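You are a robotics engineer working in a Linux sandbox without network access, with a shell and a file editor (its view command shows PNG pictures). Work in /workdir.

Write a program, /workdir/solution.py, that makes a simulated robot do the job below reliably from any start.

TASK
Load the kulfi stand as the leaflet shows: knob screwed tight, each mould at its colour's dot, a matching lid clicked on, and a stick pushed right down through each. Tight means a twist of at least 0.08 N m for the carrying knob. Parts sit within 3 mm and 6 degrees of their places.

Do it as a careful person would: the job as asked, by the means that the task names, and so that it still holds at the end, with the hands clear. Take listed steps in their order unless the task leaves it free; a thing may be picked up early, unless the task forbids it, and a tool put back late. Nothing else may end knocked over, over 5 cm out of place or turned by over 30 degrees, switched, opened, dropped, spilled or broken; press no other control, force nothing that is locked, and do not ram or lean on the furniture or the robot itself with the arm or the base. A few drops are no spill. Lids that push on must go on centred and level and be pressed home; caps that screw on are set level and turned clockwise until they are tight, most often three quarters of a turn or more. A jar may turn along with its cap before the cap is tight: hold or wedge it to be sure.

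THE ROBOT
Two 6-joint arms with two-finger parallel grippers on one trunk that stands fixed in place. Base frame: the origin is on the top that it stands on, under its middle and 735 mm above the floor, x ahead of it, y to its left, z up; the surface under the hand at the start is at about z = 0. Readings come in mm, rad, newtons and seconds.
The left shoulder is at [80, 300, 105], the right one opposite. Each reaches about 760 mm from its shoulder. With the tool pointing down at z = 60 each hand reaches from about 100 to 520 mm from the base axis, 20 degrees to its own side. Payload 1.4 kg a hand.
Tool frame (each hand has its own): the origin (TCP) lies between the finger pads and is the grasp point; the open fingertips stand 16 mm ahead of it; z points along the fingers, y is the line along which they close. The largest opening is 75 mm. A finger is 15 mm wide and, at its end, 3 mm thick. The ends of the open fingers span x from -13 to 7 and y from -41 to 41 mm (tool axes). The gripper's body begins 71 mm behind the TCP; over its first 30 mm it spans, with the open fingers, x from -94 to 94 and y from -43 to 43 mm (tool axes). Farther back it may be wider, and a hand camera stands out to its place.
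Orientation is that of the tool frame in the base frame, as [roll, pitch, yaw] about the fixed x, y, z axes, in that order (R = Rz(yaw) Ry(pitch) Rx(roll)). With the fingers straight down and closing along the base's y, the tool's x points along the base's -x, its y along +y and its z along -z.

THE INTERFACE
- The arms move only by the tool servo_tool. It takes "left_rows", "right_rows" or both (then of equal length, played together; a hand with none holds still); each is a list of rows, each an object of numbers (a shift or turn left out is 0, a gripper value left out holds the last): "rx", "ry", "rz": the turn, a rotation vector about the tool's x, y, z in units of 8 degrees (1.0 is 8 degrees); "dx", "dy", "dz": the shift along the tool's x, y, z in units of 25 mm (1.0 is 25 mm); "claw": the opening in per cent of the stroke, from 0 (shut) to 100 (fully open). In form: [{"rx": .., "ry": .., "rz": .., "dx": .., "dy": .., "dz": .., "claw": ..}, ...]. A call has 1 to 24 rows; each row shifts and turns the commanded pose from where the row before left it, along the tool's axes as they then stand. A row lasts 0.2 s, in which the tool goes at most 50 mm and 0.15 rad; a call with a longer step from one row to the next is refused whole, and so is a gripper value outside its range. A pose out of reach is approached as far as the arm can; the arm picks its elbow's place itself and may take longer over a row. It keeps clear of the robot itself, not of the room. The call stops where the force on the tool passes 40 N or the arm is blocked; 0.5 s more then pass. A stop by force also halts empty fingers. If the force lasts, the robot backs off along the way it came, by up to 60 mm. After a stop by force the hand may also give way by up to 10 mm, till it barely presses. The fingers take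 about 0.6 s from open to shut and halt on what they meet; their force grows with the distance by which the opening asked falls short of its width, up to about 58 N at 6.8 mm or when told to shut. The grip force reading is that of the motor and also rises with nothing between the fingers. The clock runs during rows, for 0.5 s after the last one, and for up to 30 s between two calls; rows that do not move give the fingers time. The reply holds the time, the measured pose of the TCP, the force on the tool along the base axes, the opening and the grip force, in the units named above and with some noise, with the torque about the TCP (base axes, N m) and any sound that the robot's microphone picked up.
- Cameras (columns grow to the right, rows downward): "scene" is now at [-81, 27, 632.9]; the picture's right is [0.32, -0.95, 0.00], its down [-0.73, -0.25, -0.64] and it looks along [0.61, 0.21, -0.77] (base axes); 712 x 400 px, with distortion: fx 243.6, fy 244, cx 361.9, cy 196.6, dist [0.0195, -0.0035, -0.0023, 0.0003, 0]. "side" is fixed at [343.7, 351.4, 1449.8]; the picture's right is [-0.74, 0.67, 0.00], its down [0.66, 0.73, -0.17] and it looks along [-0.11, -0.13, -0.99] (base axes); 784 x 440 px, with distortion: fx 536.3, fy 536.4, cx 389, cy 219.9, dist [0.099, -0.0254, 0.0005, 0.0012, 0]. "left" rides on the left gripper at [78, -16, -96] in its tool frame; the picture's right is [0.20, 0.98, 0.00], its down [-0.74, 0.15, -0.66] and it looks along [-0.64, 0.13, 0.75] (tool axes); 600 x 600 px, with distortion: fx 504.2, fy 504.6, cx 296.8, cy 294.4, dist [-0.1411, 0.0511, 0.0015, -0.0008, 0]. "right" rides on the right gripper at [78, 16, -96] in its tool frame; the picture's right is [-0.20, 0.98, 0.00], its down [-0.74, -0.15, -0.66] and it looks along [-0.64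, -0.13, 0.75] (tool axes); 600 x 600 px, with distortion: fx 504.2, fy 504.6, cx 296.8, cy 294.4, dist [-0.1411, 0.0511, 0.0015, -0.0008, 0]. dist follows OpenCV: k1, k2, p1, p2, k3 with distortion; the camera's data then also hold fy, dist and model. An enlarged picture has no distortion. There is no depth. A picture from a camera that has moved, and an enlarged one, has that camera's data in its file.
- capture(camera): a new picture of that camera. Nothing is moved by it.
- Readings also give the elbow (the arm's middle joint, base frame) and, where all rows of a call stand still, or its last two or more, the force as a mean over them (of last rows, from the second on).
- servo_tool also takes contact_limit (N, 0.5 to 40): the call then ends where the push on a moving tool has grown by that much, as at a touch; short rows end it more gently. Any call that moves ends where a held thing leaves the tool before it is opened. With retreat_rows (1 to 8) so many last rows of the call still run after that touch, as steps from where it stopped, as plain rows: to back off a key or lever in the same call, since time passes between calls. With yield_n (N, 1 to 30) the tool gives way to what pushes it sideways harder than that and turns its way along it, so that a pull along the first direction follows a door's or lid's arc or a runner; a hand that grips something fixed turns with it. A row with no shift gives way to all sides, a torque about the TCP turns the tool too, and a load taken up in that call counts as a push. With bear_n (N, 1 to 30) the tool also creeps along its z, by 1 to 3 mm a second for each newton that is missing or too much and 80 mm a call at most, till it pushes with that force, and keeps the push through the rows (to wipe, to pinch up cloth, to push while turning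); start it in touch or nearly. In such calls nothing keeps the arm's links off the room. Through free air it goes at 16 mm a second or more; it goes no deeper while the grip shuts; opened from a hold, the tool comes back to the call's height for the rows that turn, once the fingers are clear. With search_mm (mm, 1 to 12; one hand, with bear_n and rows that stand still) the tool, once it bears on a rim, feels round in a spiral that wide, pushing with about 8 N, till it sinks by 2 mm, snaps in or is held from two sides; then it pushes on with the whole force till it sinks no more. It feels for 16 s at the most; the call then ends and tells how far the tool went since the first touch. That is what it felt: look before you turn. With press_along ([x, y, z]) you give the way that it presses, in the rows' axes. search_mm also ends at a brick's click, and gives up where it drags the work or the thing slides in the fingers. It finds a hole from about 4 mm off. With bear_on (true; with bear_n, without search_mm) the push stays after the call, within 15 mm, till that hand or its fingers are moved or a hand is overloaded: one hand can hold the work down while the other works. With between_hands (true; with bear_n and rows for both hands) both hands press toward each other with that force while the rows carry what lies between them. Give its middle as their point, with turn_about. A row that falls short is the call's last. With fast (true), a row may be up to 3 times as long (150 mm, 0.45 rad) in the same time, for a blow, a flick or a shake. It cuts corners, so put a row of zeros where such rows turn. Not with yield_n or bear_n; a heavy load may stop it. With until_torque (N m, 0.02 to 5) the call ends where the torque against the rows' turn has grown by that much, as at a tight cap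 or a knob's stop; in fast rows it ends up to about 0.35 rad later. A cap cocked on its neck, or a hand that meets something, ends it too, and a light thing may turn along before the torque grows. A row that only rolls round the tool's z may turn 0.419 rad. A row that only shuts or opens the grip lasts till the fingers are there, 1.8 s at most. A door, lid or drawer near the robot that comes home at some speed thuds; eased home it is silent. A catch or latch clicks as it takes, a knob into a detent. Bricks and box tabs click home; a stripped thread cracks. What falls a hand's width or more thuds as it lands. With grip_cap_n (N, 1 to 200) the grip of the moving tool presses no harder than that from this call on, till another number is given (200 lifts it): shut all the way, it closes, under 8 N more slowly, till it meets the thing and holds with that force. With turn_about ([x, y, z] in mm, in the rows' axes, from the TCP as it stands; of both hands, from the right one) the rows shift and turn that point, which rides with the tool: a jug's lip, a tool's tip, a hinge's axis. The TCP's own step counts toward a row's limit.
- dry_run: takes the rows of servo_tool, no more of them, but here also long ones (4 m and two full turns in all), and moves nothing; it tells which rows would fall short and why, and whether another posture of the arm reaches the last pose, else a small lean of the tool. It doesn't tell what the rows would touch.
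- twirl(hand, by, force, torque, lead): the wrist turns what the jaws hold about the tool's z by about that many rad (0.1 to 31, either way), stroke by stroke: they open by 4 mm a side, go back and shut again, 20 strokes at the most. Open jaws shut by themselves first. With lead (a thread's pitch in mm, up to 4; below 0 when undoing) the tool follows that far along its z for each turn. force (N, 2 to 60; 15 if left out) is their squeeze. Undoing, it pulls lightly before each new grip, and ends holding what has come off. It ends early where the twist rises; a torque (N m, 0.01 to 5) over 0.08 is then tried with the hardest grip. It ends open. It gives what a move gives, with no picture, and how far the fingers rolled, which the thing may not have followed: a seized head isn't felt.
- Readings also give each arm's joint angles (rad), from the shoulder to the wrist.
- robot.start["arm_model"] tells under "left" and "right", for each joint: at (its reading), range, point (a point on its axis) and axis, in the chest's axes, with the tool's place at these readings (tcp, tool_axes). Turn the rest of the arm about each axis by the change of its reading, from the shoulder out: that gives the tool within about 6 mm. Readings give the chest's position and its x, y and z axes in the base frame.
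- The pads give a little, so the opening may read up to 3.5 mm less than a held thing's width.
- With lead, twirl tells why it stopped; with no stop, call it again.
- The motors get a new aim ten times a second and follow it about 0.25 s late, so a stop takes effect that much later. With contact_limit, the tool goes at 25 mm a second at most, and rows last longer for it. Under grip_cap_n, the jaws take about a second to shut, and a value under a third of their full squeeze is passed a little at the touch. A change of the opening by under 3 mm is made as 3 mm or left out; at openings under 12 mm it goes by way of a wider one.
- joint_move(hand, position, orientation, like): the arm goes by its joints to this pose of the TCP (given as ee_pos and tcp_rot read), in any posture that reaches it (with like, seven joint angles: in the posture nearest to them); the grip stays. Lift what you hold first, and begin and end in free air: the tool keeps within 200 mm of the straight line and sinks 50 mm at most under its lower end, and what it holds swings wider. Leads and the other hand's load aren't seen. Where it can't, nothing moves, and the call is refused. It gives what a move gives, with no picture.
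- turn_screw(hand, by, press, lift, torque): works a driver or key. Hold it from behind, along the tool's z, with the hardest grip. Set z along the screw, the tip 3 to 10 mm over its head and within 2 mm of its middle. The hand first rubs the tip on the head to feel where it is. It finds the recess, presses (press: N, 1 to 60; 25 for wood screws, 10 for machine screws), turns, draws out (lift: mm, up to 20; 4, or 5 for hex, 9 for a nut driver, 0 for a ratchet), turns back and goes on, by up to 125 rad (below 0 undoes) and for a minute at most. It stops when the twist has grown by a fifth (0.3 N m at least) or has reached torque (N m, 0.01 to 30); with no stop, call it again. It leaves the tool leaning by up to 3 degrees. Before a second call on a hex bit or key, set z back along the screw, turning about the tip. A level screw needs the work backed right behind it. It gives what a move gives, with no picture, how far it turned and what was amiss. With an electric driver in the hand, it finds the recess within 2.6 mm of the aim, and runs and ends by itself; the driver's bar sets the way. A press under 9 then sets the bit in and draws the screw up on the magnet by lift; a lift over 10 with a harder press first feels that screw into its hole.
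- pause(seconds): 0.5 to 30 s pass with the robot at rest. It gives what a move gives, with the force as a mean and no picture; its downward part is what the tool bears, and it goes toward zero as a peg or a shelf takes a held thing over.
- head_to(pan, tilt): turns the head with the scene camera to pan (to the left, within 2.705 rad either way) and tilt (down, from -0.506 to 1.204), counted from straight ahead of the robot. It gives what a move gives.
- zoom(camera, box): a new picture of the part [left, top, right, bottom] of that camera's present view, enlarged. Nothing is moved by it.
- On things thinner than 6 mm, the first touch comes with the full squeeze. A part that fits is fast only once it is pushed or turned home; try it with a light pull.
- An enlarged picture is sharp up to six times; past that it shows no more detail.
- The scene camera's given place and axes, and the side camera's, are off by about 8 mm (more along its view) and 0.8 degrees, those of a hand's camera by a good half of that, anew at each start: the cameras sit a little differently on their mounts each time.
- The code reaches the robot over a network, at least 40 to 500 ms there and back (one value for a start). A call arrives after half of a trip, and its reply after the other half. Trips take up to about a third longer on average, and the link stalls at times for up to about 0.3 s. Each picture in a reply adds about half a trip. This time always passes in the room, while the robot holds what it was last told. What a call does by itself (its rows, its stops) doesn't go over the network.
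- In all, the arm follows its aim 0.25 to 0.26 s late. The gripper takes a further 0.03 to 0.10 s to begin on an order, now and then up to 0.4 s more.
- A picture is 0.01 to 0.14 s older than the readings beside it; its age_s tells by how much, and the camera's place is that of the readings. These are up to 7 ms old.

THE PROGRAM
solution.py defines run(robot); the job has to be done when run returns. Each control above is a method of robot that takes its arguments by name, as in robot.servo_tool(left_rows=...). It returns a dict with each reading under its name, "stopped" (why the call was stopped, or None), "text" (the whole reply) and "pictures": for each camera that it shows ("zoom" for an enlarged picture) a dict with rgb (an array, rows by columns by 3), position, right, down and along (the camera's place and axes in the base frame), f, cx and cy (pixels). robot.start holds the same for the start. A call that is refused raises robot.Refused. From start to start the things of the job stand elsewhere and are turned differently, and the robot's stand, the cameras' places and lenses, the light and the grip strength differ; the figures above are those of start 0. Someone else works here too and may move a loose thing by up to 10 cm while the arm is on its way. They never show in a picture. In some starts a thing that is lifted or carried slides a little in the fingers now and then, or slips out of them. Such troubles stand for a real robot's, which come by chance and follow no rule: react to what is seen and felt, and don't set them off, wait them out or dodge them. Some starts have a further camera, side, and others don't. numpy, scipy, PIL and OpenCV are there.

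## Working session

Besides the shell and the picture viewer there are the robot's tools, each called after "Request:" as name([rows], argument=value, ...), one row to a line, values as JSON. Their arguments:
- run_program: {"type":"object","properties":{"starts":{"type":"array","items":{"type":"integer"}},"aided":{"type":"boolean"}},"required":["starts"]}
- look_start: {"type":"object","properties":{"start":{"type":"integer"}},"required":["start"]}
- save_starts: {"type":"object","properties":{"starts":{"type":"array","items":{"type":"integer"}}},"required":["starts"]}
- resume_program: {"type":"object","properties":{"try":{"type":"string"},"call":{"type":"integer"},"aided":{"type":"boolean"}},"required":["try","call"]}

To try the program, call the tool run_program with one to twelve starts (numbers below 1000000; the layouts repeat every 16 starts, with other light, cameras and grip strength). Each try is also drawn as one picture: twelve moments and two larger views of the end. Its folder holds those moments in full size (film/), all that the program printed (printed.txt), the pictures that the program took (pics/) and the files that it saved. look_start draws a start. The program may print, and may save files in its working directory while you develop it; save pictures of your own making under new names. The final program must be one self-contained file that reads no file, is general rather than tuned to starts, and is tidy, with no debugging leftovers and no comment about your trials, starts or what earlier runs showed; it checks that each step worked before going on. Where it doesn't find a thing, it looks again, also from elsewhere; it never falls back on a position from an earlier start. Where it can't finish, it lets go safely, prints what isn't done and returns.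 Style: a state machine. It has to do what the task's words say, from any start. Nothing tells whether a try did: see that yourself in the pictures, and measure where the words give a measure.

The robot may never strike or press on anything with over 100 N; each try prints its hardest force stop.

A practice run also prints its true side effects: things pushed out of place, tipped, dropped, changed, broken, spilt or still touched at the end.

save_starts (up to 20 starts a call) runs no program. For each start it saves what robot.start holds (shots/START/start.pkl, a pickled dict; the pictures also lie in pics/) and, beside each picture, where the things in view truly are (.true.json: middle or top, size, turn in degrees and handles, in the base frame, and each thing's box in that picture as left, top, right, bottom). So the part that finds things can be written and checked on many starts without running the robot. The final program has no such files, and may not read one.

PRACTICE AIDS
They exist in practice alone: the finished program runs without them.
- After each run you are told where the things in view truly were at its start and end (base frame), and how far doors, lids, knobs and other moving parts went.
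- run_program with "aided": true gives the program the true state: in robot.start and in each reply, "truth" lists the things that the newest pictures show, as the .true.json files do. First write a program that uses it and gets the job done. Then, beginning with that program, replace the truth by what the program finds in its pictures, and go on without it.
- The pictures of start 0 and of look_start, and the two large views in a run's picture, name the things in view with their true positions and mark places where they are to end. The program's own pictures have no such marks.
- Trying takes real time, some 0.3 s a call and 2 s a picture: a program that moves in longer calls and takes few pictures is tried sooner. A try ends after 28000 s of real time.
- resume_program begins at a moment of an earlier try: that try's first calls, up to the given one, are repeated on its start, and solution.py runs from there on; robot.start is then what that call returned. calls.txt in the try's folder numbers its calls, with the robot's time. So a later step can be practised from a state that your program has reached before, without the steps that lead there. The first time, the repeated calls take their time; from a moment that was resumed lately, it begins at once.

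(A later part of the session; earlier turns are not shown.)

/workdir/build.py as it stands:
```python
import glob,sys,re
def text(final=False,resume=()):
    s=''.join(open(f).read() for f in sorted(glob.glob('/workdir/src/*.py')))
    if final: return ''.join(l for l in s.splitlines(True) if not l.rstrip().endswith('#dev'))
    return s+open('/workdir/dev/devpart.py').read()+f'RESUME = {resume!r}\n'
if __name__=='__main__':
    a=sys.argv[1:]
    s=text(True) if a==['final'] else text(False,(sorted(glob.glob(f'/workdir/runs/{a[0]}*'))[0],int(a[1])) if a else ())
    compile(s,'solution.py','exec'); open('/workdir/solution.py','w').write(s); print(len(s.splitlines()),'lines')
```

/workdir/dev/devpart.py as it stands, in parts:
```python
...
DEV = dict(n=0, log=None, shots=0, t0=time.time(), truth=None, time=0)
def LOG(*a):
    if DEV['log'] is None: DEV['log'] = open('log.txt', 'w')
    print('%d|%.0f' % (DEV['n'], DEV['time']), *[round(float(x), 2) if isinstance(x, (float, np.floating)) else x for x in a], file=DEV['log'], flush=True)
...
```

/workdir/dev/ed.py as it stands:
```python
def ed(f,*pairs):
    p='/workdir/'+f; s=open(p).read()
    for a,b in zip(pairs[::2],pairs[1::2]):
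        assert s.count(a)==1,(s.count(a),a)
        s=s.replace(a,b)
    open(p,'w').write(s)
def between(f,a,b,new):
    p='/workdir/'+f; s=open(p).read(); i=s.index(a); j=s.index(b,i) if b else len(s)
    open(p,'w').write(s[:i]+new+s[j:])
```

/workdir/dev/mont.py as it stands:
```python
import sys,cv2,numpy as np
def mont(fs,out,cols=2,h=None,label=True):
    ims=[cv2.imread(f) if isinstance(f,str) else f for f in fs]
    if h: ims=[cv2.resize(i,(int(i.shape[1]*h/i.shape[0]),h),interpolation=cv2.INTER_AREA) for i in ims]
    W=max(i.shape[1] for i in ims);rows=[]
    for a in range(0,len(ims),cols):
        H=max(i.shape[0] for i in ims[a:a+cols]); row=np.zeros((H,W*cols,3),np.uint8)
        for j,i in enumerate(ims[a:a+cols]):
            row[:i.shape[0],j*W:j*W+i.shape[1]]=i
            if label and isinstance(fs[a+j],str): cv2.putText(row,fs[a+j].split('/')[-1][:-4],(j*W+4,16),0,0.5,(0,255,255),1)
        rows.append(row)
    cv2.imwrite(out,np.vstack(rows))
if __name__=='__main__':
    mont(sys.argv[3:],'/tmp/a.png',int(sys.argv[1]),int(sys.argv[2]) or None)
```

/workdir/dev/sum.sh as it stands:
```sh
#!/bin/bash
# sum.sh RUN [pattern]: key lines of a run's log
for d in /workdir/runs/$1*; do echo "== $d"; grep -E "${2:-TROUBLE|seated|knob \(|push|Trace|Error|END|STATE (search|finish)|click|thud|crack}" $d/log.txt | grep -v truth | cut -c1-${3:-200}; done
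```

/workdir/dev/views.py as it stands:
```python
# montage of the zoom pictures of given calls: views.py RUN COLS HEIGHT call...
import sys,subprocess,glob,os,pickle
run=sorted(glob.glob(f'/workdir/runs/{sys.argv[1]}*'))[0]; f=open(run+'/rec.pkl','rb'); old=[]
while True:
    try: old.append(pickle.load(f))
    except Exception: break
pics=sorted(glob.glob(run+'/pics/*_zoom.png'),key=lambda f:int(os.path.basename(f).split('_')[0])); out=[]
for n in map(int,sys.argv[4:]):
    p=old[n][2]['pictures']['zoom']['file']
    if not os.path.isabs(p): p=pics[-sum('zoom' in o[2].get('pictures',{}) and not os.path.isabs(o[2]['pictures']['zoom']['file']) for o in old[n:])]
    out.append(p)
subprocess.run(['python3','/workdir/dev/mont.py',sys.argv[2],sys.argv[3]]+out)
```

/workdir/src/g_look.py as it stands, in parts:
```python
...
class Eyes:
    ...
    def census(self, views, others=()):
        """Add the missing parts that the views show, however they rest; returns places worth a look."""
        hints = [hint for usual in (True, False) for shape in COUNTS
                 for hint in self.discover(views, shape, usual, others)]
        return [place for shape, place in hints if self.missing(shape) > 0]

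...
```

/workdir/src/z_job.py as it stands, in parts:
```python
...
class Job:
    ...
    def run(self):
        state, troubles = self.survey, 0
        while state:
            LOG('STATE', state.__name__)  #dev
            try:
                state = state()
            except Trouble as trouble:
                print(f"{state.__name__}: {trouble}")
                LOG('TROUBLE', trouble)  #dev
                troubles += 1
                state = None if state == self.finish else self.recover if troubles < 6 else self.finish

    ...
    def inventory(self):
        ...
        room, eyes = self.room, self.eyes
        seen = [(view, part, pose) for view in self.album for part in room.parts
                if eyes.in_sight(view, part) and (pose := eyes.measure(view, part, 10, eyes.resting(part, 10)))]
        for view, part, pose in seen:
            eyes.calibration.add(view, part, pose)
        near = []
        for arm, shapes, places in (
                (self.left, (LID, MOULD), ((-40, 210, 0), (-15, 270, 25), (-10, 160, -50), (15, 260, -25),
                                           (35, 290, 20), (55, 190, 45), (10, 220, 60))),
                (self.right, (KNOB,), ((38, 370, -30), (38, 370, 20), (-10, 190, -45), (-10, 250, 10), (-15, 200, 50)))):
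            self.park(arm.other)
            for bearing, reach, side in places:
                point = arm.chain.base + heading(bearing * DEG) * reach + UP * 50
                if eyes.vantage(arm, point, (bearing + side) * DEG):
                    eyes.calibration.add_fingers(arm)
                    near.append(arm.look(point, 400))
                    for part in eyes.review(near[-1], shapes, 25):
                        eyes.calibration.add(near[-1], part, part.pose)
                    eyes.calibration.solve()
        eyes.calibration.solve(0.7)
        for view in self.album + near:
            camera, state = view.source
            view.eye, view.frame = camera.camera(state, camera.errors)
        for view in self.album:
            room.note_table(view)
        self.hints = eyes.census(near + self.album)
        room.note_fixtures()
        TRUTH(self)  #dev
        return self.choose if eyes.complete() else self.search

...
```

```bash
cd /workdir; dev/sum.sh 016; grep -E "part " runs/016_start2/log.txt | cut -c1-100 | awk '{printf "%s; ", $0} END {print ""}' | sed 's/[0-9]*|[0-9]* part//g';  grep -E "part " runs/016_start9/log.txt | cut -c1-100 | awk '{printf "%s; ", $0} END {print ""}'| sed 's/[0-9]*|[0-9]* part//g'
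```

```text
== /workdir/runs/016_start2
208|374 knob (1.4300010914203551, -0.5820739973277185, 0.010920656596866802)
257|438 seated (0.311619590779266, -0.12177434685594335, 0.011270854545457868)
304|502 seated (1.2930062353474892, -0.08847500135614439, 0.01640401988513856)
350|567 seated (1.202569413229445, -0.17547730309530607, 0.010170917418218626)
396|638 seated (1.391487432047426, -0.531108312976329, 0.015300997626152054)
441|703 seated (2.263324708729459, -0.42297853757747816, 0.01910329850678951)
486|771 seated (1.2922112708359688, -0.7107615111185765, 0.01787554918325821)
526|824 before push (0.6033238907148789, 3.437219469756993, 0.006741998252182754)
527|826 after push False (0.9623675351962558, 0.2875442803327495, 0.05841544849301033)
530|829 seated (1.3994523174447533, -0.43452856108178395, 0.037464660715616126)
572|883 before push (0.6153817224977765, 5.443273715024507, 0.0037390288845446417)
573|886 after push False (1.5383063242352475, -0.4505717368720674, 0.04575178976357061)
576|889 seated (1.0461283205738505, 0.6445707784979007, 0.00130845281131501)
618|940 before push (0.7082775301016722, 3.9730918357256932, 0.004973860964076046)
619|943 after push False (1.1839687287405447, -1.1534784370591105, 0.05081640534019383)
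622|946 TROUBLE the green lid is not where it was
623|949 STATE search
706|1120 STATE finish
707|1124 END real 1160.44 cpu 127.66
== /workdir/runs/016_start9
71|102 STATE search
126|345 STATE finish
127|358 END real 475.39 cpu 224.82
 orange lid [175.53 182.07  21.2 ] lean 0.0 err None;  green lid [259.55 193.69  21.18] lean 0.0 err [-4.45  6.69  0.18];  green lid [338.49 195.54  20.66] lean 0.0 err None;  pink lid [178.56 277.47  21.21] lean 0.0 err [-5.44  6.47  0.21];  pink lid [260.16 266.95  21.28] lean 0.0 err None;  orange lid [336.63 280.38  20.44] lean 0.0 err [-5.37  8.38 -0.56];  pink mould [257.5  368.76  57.06] lean 0.0 err [-5.5   6.76  0.06];  green mould [333.12 371.19  55.35] lean 0.0 err [-4.88  9.19 -1.65];  green mould [255.32 449.78  56.8 ] lean 0.0 err [-6.68  7.78 -0.2 ];  pink mould [329.91 450.65  56.09] lean 0.0 err [-7.09  8.65 -0.91];  orange mould [181.76 369.04  57.13] lean 0.0 err [-6.24  8.04  0.13];  orange mould [179.64 448.41  58.08] lean 0.0 err [-7.36  7.41  1.08];  knob [373.15 -63.45  28.74] lean 0.0 err [ 0.15  6.55 -0.26];  stick [ 372.86 -381.13   68.93] lean 0.59 err [ 4.86  3.87 -1.07];  stick [ 351.95 -330.79   68.39] lean 0.48 err [ 3.95  4.21 -1.61];  stick [ 301.49 -381.68   69.84] lean 0.72 err [ 3.49  3.32 -0.16];  stick [ 279.55 -332.04   70.14] lean 0.43 err [1.55 2.96 0.14];  stick [ 231.09 -382.49   70.37] lean 0.42 err [3.09 2.51 0.37];  stick [ 210.   -332.95   69.74] lean 0.39 err [ 2.    2.05 -0.26]; 
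 green lid [283.86 199.61  21.19] lean 0.0 err [-4.14 -0.39  0.19];  green lid [363.2  200.05  20.19] lean 0.0 err None;  orange lid [359.08 307.37  20.45] lean 0.0 err [-3.92  0.37 -0.55];  pink lid [283.96 284.98  21.24] lean 0.0 err None;  pink lid [204.62 285.22  21.02] lean 0.0 err [-4.38  0.22  0.02];  green mould [361.54 376.44  55.06] lean 0.0 err [-1.46  1.44 -1.94];  pink mould [284.97 375.11  57.24] lean 0.0 err [-3.03  0.11  0.24];  orange mould [209.65 375.74  57.47] lean 0.0 err [-3.35  0.74  0.47];  green mould [284.93 456.14  57.1 ] lean 0.0 err [-3.07  1.14  0.1 ];  pink mould [360.   456.2   56.22] lean 0.0 err [-3.    1.2  -0.78];  knob [367.43 -71.53  29.14] lean 0.0 err [-5.57 -1.53  0.14];  stick [ 365.42 -389.81   68.26] lean 1.73 err [-2.58 -4.81 -1.74];  stick [ 343.64 -338.09   68.28] lean 0.23 err [-4.36 -3.09 -1.72];  stick [ 271.02 -338.79   70.11] lean 0.22 err [-6.98 -3.79  0.11];  stick [ 290.84 -388.42   70.25] lean 0.24 err [-7.16 -3.42  0.25];  stick [ 201.35 -338.78   70.14] lean 0.31 err [-6.65 -3.78  0.14];  stick [ 221.58 -388.63   70.12] lean 0.26 err [-6.42 -3.63  0.12]; 
```

```bash
cd /workdir && awk -F'|' '$1>=515 && $1<=530' runs/016_start2/log.txt | grep -v settle | cut -c1-250; echo; awk -F'|' '$1>=615 && $1<=622' runs/016_start2/log.txt | grep -v settle | cut -c1-250; python3 dev/views.py 016_start2 4 500 $(grep -E "^(51[0-9]|52[0-9]|530|6(1[5-9]|2[0-2]))\|.*see (register|green lid)" runs/016_start2/log.txt | cut -d'|' -f1 | uniq | tail -8)
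```

```text
515|814    servo r 9 {'contact_limit': 22} [185.6, 83.1, 50.4] F [-0.1, 0.1, -1.5] T [0.07, 0.0, 0.01] o 46.8 35.4  
515|814      truth mould lid (184.0, 85.0, 38.0) 1 
516|814 see pink lid True sup 0.86 [179.39  90.17  34.04] lean 0.56 d [-0.17 -0.37  0.96]
516|814 hold [ 0.16  0.07 11.32] [-12.11   0.05 -56.  ]
516|814 bring pink lid cost 20.2
517|816    servo r 6  [246.0, 36.3, 104.3] F [3.5, 8.7, 1.2] T [-0.15, -0.06, 0.07] o 46.8 35.7  
517|816      truth mould lid (243.0, 40.0, 93.0) 2 
518|819    servo r 12  [342.8, -160.4, 161.9] F [7.6, 4.2, 2.9] T [-0.01, -0.1, -0.01] o 46.8 35.8  
518|819      truth mould lid (343.0, -158.0, 154.0) 1 
519|819      truth mould lid (342.0, -158.0, 154.0) 1 
519|819 see pink lid True sup 0.81 [ 342.65 -152.29  145.4 ] lean 1.0 d [-0.42  0.54  0.34]
519|819 hold [ 0.17  0.75 10.96] [-11.88   0.17 -56.05]
520|819 see register sup 0.67 [ 0.84 -0.3  -0.  ] lean 0.01 d [ 0.9  -0.15  0.04]
520|819 see pink mould True sup 0.74 [ 339.55 -152.18   17.93] lean 0.88 d [-0.01 -0.06 -0.14]
521|821    servo r 6  [339.2, -160.5, 130.5] F [-4.1, -3.4, -3.5] T [-0.02, 0.01, 0.1] o 46.8 35.5  
521|821      truth mould lid (339.0, -159.0, 122.0) 1 
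522|821 see register sup 0.55 [-0.93  0.61 -0.44] lean 0.03 d [-0.59  1.47 -0.3 ]
522|821 see pink lid True sup 0.67 [ 339.65 -153.14  113.74] lean 0.65 d [ 0.75 -0.56 -0.13]
522|821 see pink lid True sup 0.67 [ 340.08 -152.96  113.39] lean 0.42 d [ 1.15 -0.41  4.52]
522|821 see pink lid True sup 0.68 [ 339.91 -153.01  113.53] lean 0.33 d [ 1.25 -0.32 -0.31]
522|821 see pink lid True sup 0.69 [ 339.43 -153.24  113.9 ] lean 0.98 d [ 0.3  -0.79  0.07]
522|821 see pink lid False sup 0.15 [ 340.16 -154.14  104.24] lean 5.57 d [ 0.45 -1.18  0.33]
522|821 see pink lid False sup 0.25 [ 341.3  -152.42  111.29] lean 6.79 d [ 1.62 -0.16  2.39]
522|821 see pink lid False sup 0.22 [ 339.36 -154.01  110.44] lean 11.67 d [ 1.71 -0.77  1.42]
522|821 see pink lid False sup 0.22 [ 341.61 -152.16  112.16] lean 23.08 d [-0.1  -0.6  -2.29]
522|821 see pink lid False sup 0.22 [ 337.08 -153.19  114.08] lean 25.69 d [ 1.28  0.19 -0.54]
522|821 hold [-0.47 -0.11 11.03] [-12.02   0.38 -56.02]
522|821 centre [-2.   -2.26 17.12] 0.65
523|822    servo r 1  [340.2, -157.9, 126.9] F [1.8, 1.1, 1.5] T [-0.04, 0.01, 0.05] o 46.8 35.7  
523|822      truth mould lid (341.0, -156.0, 118.0) 0 
524|822 see register sup 0.59 [-0.09 -0.48  0.16] lean 0.01 d [0.13 0.05 0.2 ]
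524|822 see pink lid True sup 0.7 [ 340.98 -150.39  109.84] lean 0.22 d [-0.01 -0.13 -0.56]
524|822 hold [-0.54 -0.12 11.13] [-12.01   0.41 -56.02]
524|822 centre [ 0.4  -0.54 13.02] 0.22
525|824    servo r 3 {'contact_limit': 22} [339.4, -158.5, 117.0] F [1.6, 1.1, 1.8] T [-0.04, 0.02, -0.02] o 46.8 36.0  
525|824      truth mould lid (340.0, -157.0, 109.0) 0 
526|824 see pink lid True sup 0.85 [ 339.98 -150.74  100.26] lean 0.4 d [-0.32  0.07 -0.13]
526|824 hold [-0.28  0.11 11.21] [-12.17   0.31 -55.99]
526|824 entered [-0.64 -0.33  3.44]
526|824 before push (0.6033238907148789, 3.437219469756993, 0.006741998252182754)
527|826    servo r 8 {'bear_n': 25, 'press_along': [0.20403109866412472, -0.004994860036697471, 0.9789516648696809]} [340.6, -158.1, 113.5] F [-0.4, 0.0, 20.3] T [-0.04, 0.23, -0.01] o 46.8 35.8  heard: snap
527|826      truth rose kulfi mould (340.0, -156.0, 63.0) 1 
527|826      truth mould lid (341.0, -156.0, 107.0) 0 
527|826 after push False (0.9623675351962558, 0.2875442803327495, 0.05841544849301033)
528|827    servo r 1  [337.3, -159.7, 82.4] F [-0.4, 0.5, 0.9] T [-0.1, 0.08, -0.01] o 60.8 0.0  
528|827      truth rose kulfi mould (340.0, -156.0, 63.0) 0 
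528|827      truth mould lid (340.0, -156.0, 107.0) 0 
529|829    servo r 8 {'contact_limit': 22} [339.4, -158.4, 112.3] F [-5.0, -3.5, -4.3] T [0.04, -0.14, 0.03] o 60.8 0.1  
530|829 see register sup 0.6 [ 0.49 -0.12  0.44] lean 0.0 d [ 0.45 -0.21  0.42]
530|829 see pink lid True sup 0.67 [ 342.52 -149.21   96.82] lean 2.13 d [ 0.5   0.54 -0.31]
530|829 seated (1.3994523174447533, -0.43452856108178395, 0.037464660715616126)
530|829 STATE choose
530|829 STATE lid

615|939    servo r 1  [285.8, -126.1, 129.9] F [1.2, 0.0, -0.2] T [-0.02, 0.05, -0.02] o 46.9 35.8  
615|939      truth mould lid (283.0, -123.0, 121.0) 0 
616|939 see register sup 0.54 [-0.18  0.1   0.07] lean 0.01 d [-0.19  0.13  0.12]
616|939 see green lid True sup 0.77 [ 282.46 -118.04  112.5 ] lean 0.11 d [-0.3  -0.77 -0.43]
616|939 hold [-0.5  -0.1  11.13] [-12.1    0.03 -56.  ]
616|939 centre [-0.44 -0.34 14.52] 0.11
617|940    servo r 4 {'contact_limit': 22} [286.5, -125.4, 119.8] F [0.7, 0.5, 1.0] T [-0.03, 0.01, -0.03] o 46.9 35.6  
617|940      truth mould lid (284.0, -122.0, 111.0) 0 
618|940 see green lid True sup 0.93 [ 283.19 -116.93  101.95] lean 0.3 d [-0.4  -0.36 -0.99]
618|940 hold [ 0.    0.36 12.03] [-12.25  -0.05 -55.97]
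618|940 entered [0.75 0.26 3.97]
618|940 before push (0.7082775301016722, 3.9730918357256932, 0.004973860964076046)
619|943    servo r 8 {'bear_n': 25, 'press_along': [0.21492283084505495, 0.001577384255575245, 0.9766297602676535]} [284.8, -126.3, 114.5] F [-1.8, 0.4, 22.0] T [-0.17, 0.38, 0.05] o 46.9 36.4  heard: snap
619|943      truth pista kulfi mould (283.0, -123.0, 63.0) 1 
619|943      truth mango kulfi mould (227.0, -156.0, 63.0) 0 
619|943      truth mould lid (282.0, -123.0, 107.0) 2 
619|943 after push False (1.1839687287405447, -1.1534784370591105, 0.05081640534019383)
620|944    servo r 1  [283.9, -126.6, 85.6] F [1.5, 0.8, 1.7] T [-0.06, 0.16, 0.02] o 60.9 0.0  
620|944      truth pista kulfi mould (284.0, -123.0, 63.0) 0 
620|944      truth mould lid (284.0, -123.0, 107.0) 0 
621|946    servo r 8 {'contact_limit': 22} [286.6, -125.8, 115.2] F [-2.2, -0.9, -4.4] T [0.07, -0.07, -0.05] o 60.9 0.0  
622|946 see register sup 0.52 [0.36 0.02 0.59] lean 0.01 d [ 0.26 -0.23  0.58]
622|946 see green lid False sup 0.0 [ 282.17 -117.18   96.84] lean 2.92 d [0. 0. 0.]
622|946 TROUBLE the green lid is not where it was
622|946 STATE recover
```

View /tmp/a.png

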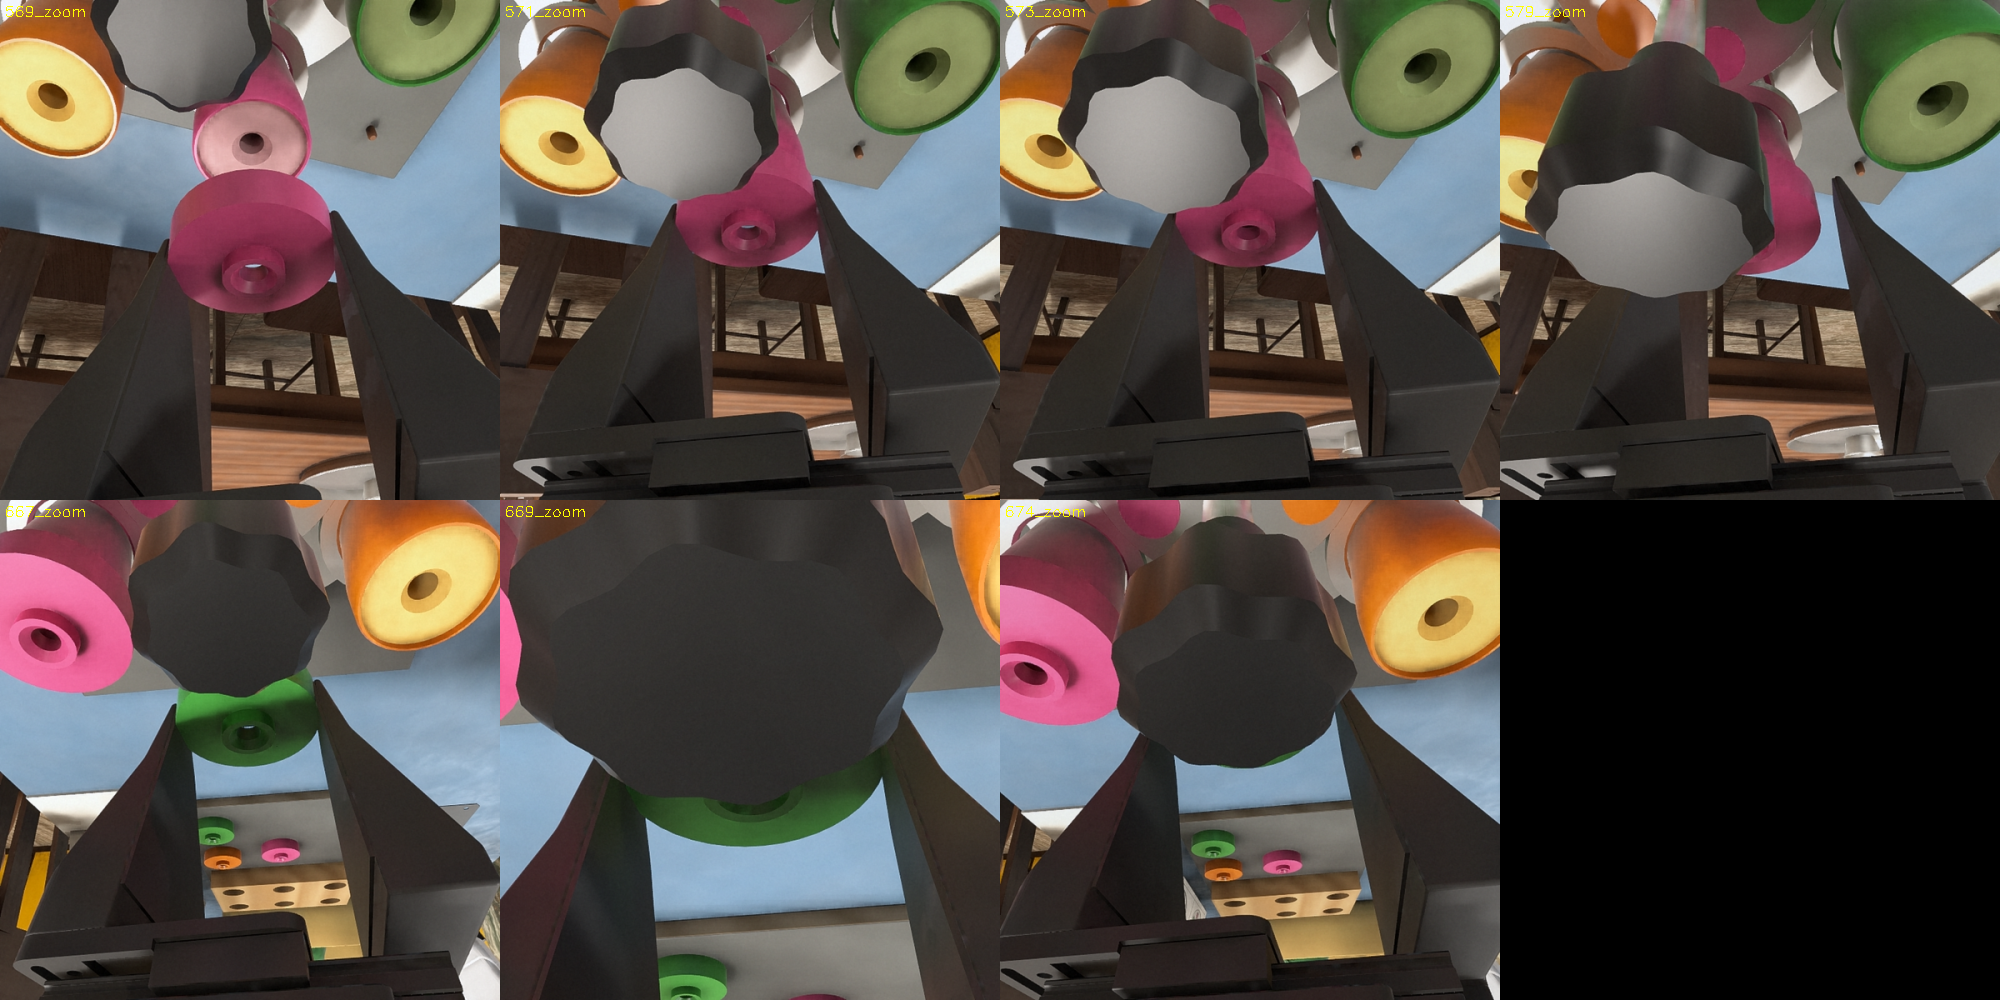

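```bash
cd /workdir; grep -E "discover (lid|mould)" runs/016_start9/log.txt | awk '{k=$4" "$5" "int(substr($0,index($0,"[")+1,7)/20); print}' | cut -c1-130 | head -50; python3 dev/views.py 016_start9 4 400 $(grep -E "calib n" runs/016_start9/log.txt | cut -d'|' -f1 | uniq | sed -n 3,9p) 12
```

```text
14|14 see discover lid green 1 sup 0.85 [281.83 197.33  12.57] lean 0.16 d [-0.68 -0.19  0.57]
14|14 see discover lid green 1 sup 0.88 [367.61 199.54   3.95] lean 0.69 d [-2.47 -0.54  3.95]
14|14 see discover lid orange 1 sup 0.9 [364.81 308.63   3.92] lean 1.02 d [-2.81 -1.47  3.92]
14|14 see discover lid pink 1 sup 0.89 [282.79 282.69  12.49] lean 0.25 d [0.26 0.17 0.49]
14|14 see discover lid pink 1 sup 0.84 [206.85 286.69   5.76] lean 0.88 d [-3.25 -3.4   5.76]
14|14 see discover mould green 1 sup 0.85 [361.47 372.81   9.96] lean 0.94 d [ 1.39  1.04 -2.05]
14|14 see discover mould pink 1 sup 0.76 [284.03 372.55  13.05] lean 0.25 d [-1.16  0.12  1.05]
14|14 see discover mould orange 1 sup 0.71 [213.36 380.55   2.38] lean 0.74 d [-1.1  -1.75  2.38]
14|14 see discover mould green 1 sup 0.78 [284.85 452.45  11.95] lean 0.92 d [-0.04 -1.83 -0.06]
14|14 see discover mould pink 1 sup 0.8 [359.54 451.8   12.14] lean 0.96 d [-0.18 -0.    0.14]
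71|102 see discover mould orange 0 sup 0.59 [ 260.28 -477.98   22.24] lean 89.26 d [ 0.31 -1.89  0.82]
71|102 see discover mould orange 0 sup 0.7 [ 284.26 -502.82   22.11] lean 90.04 d [-1.12 -1.3   0.08]
76|136 see discover mould orange 0 sup 0.63 [ 281.6  -500.04   21.85] lean 89.81 d [-1.16 -1.14  0.  ]
76|136 see discover mould orange 0 sup 0.68 [ 266.72 -484.56   21.56] lean 89.43 d [-0.85 -0.86  0.01]
76|136 see discover lid orange 1 sup 0.78 [161.85 213.32  11.16] lean 23.19 d [0.8  0.71 0.43]
76|136 see discover lid orange 1 sup 0.66 [163.33 218.48   7.89] lean 30.71 d [ 2.25  0.6  -3.37]
76|136 see discover lid orange 1 sup 0.67 [161.78 218.63   8.57] lean 27.38 d [ 1.61  0.46 -2.44]
76|136 see discover lid orange 1 sup 0.77 [161.67 213.13  11.43] lean 22.87 d [0.67 3.06 0.72]
88|196 see discover mould orange 0 sup 0.59 [ 439.67 -205.5    16.27] lean 84.75 d [-0.76  0.52 -1.61]
88|196 see discover mould orange 0 sup 0.65 [ 457.19 -316.89   18.18] lean 84.49 d [ 0.27 -0.43  0.5 ]
94|220 see discover mould orange 0 sup 0.6 [ 402.24 -482.6    11.49] lean 0.18 d [-0.12 -0.06 -0.51]
94|220 see discover mould orange 0 sup 0.63 [ 411.39 -500.47   10.03] lean 0.17 d [ 1.27  1.97 -1.97]
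94|220 see discover lid orange 0 sup 0.58 [154.   211.69  15.49] lean 0.92 d [-1.1  -0.72  3.49]
94|220 see discover mould orange 0 sup 0.74 [ 170.43 -515.31   22.06] lean 89.6 d [-1.22 -0.73  0.38]
94|220 see discover mould orange 0 sup 0.59 [ 460.74 -353.12   11.82] lean 80.32 d [-0.78  1.12 -2.61]
94|220 see discover mould orange 0 sup 0.66 [ 335.73 -506.95   20.68] lean 89.2 d [-0.53  0.07 -0.69]
94|220 see discover mould orange 0 sup 0.63 [ 448.08 -339.45   20.41] lean 85.69 d [ 0.35 -0.88  1.79]
94|220 see discover mould orange 0 sup 0.65 [ 334.79 -502.95   21.58] lean 89.04 d [-1.46 -0.98  0.33]
94|220 see discover mould green 0 sup 0.59 [ 457.99 -518.04   17.13] lean 85.41 d [ 0.6  -1.09 -1.27]
94|220 see discover mould orange 0 sup 0.63 [ 328.97 -501.84   24.17] lean 91.26 d [-1.54 -1.15  1.18]
94|220 see discover mould orange 0 sup 0.59 [479.8  -73.18  25.84] lean 89.66 d [ 4.09 -0.03  4.1 ]
94|220 see discover lid orange 2 sup 0.93 [162.41 212.95  12.79] lean 22.64 d [-1.05  0.34  2.1 ]
100|243 see discover mould orange 0 sup 0.74 [ 213.06 -517.22   17.03] lean 89.61 d [ 0.52  2.16 -4.67]
100|243 see discover mould orange 0 sup 0.62 [ 359.56 -506.47   21.2 ] lean 88.75 d [-0.43  0.5   0.19]
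100|243 see discover mould orange 0 sup 0.6 [ 449.26 -219.54   15.56] lean 81.65 d [ 0.09 -0.02  0.1 ]
100|243 see discover mould orange 0 sup 0.78 [ 212.87 -498.83   18.86] lean 86.77 d [-2.23  0.04 -0.6 ]
100|243 see discover mould orange 0 sup 0.59 [ 462.94 -237.41   20.64] lean 87.07 d [ 0.31 -1.23  0.94]
100|243 see discover mould orange 0 sup 0.61 [ 380.18 -506.37   21.78] lean 89.29 d [ 0.44 -0.84  0.34]
100|243 see discover mould orange 0 sup 0.7 [ 446.59 -251.62   12.52] lean 82.45 d [-1.69  2.   -3.57]
107|265 see discover mould orange 1 sup 0.72 [161.42 431.25  22.42] lean 89.09 d [-0.34 -1.87  1.14]
107|265 see discover mould orange 1 sup 0.77 [163.96 423.74  24.25] lean 90.87 d [-3.49  4.14  1.56]
107|265 see discover mould orange 1 sup 0.71 [158.96 450.66  15.72] lean 83.93 d [ 1.04  3.96 -1.52]
107|265 see discover mould orange 0 sup 0.71 [477.65  82.54  17.65] lean 82.58 d [1.21 0.69 1.46]
107|265 see discover mould orange 0 sup 0.55 [ 88.03 400.4   16.75] lean 83.26 d [0.17 0.72 0.03]
107|265 see discover mould orange 1 sup 0.66 [163.31 418.8   19.75] lean 90.63 d [-0.98  5.85 -2.75]
114|297 see discover mould green 0 sup 0.74 [282.2  151.57  18.48] lean 82.65 d [1.82 2.49 2.24]
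114|297 see discover mould green 0 sup 0.74 [285.13 153.23  17.15] lean 83.38 d [-0.21 -0.03  0.34]
114|297 see discover mould pink 0 sup 0.63 [349.61 429.31  24.29] lean 90.76 d [0.76 0.9  1.69]
120|321 see discover mould orange 0 sup 0.84 [ 476.94 -524.82   20.58] lean 85.36 d [ 1.68 -0.87  2.22]
120|321 see discover mould orange 0 sup 0.9 [ 368.37 -492.1    21.45] lean 89.78 d [-1.11 -0.94 -0.38]
```

View /tmp/a.png

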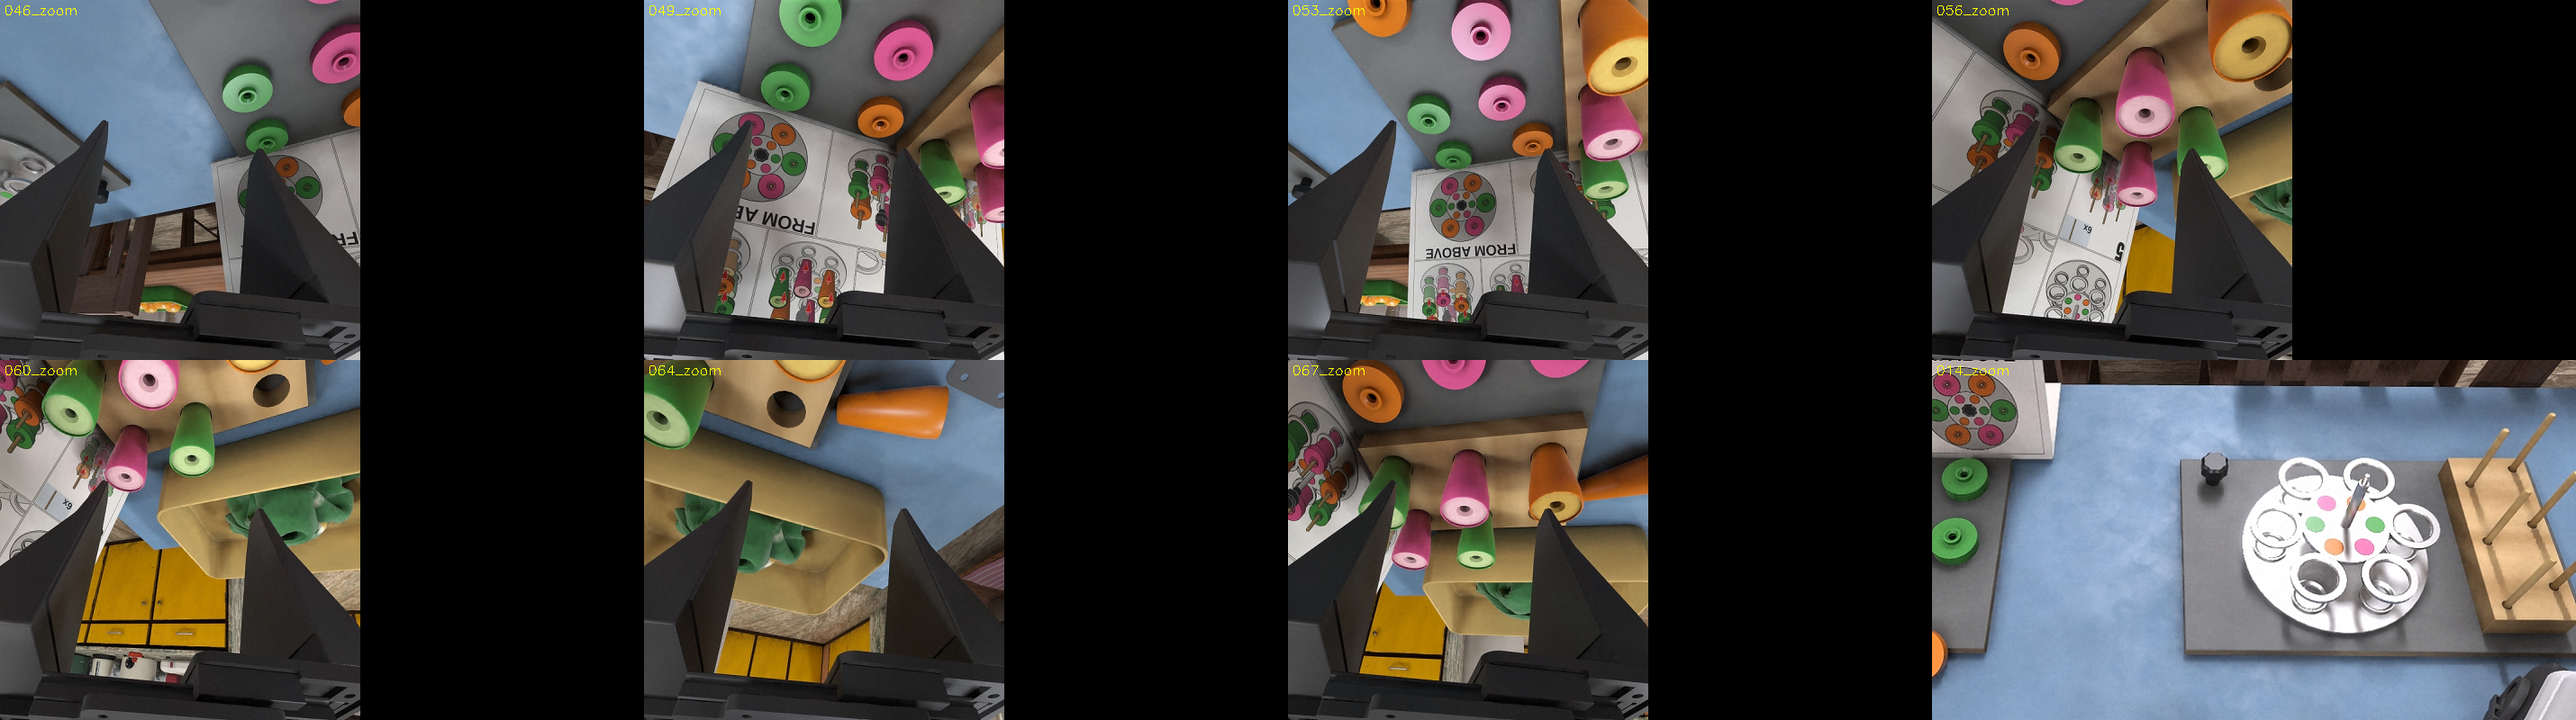

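```bash
cd /workdir && cat > /tmp/e.py <<'E'
import sys; sys.path.insert(0,'/workdir/dev')
from ed import *
ed('build.py',"+f'RESUME = {resume!r}\\n'","+f'RESUME = {resume!r}\\nSTOP = {os.environ.get(\"STOP\",\"\")!r}\\nDROP = {os.environ.get(\"DROP\",\"\")!r}\\n'","import glob,sys,re","import glob,sys,re,os")
ed('src/z_job.py','''            LOG('STATE', state.__name__)  #dev
''','''            LOG('STATE', state.__name__)  #dev
            if state.__name__ in STOP.split(): return  #dev
''',
'''        self.hints = eyes.census(near + self.album)
''','''        DEV['job'], DEV['views'] = self, near + self.album  #dev
        if 'census' in STOP: return None  #dev
        self.hints = eyes.census(near + self.album)
''',
'''(35, 290, 20), (55, 190, 45), (10, 220, 60))),''','''(35, 290, 20), (55, 170, 45), (10, 220, 60), (-45, 130, -60))),''')
E
python3 /tmp/e.py && STOP=census python3 build.py
```

```text
1904 lines
```

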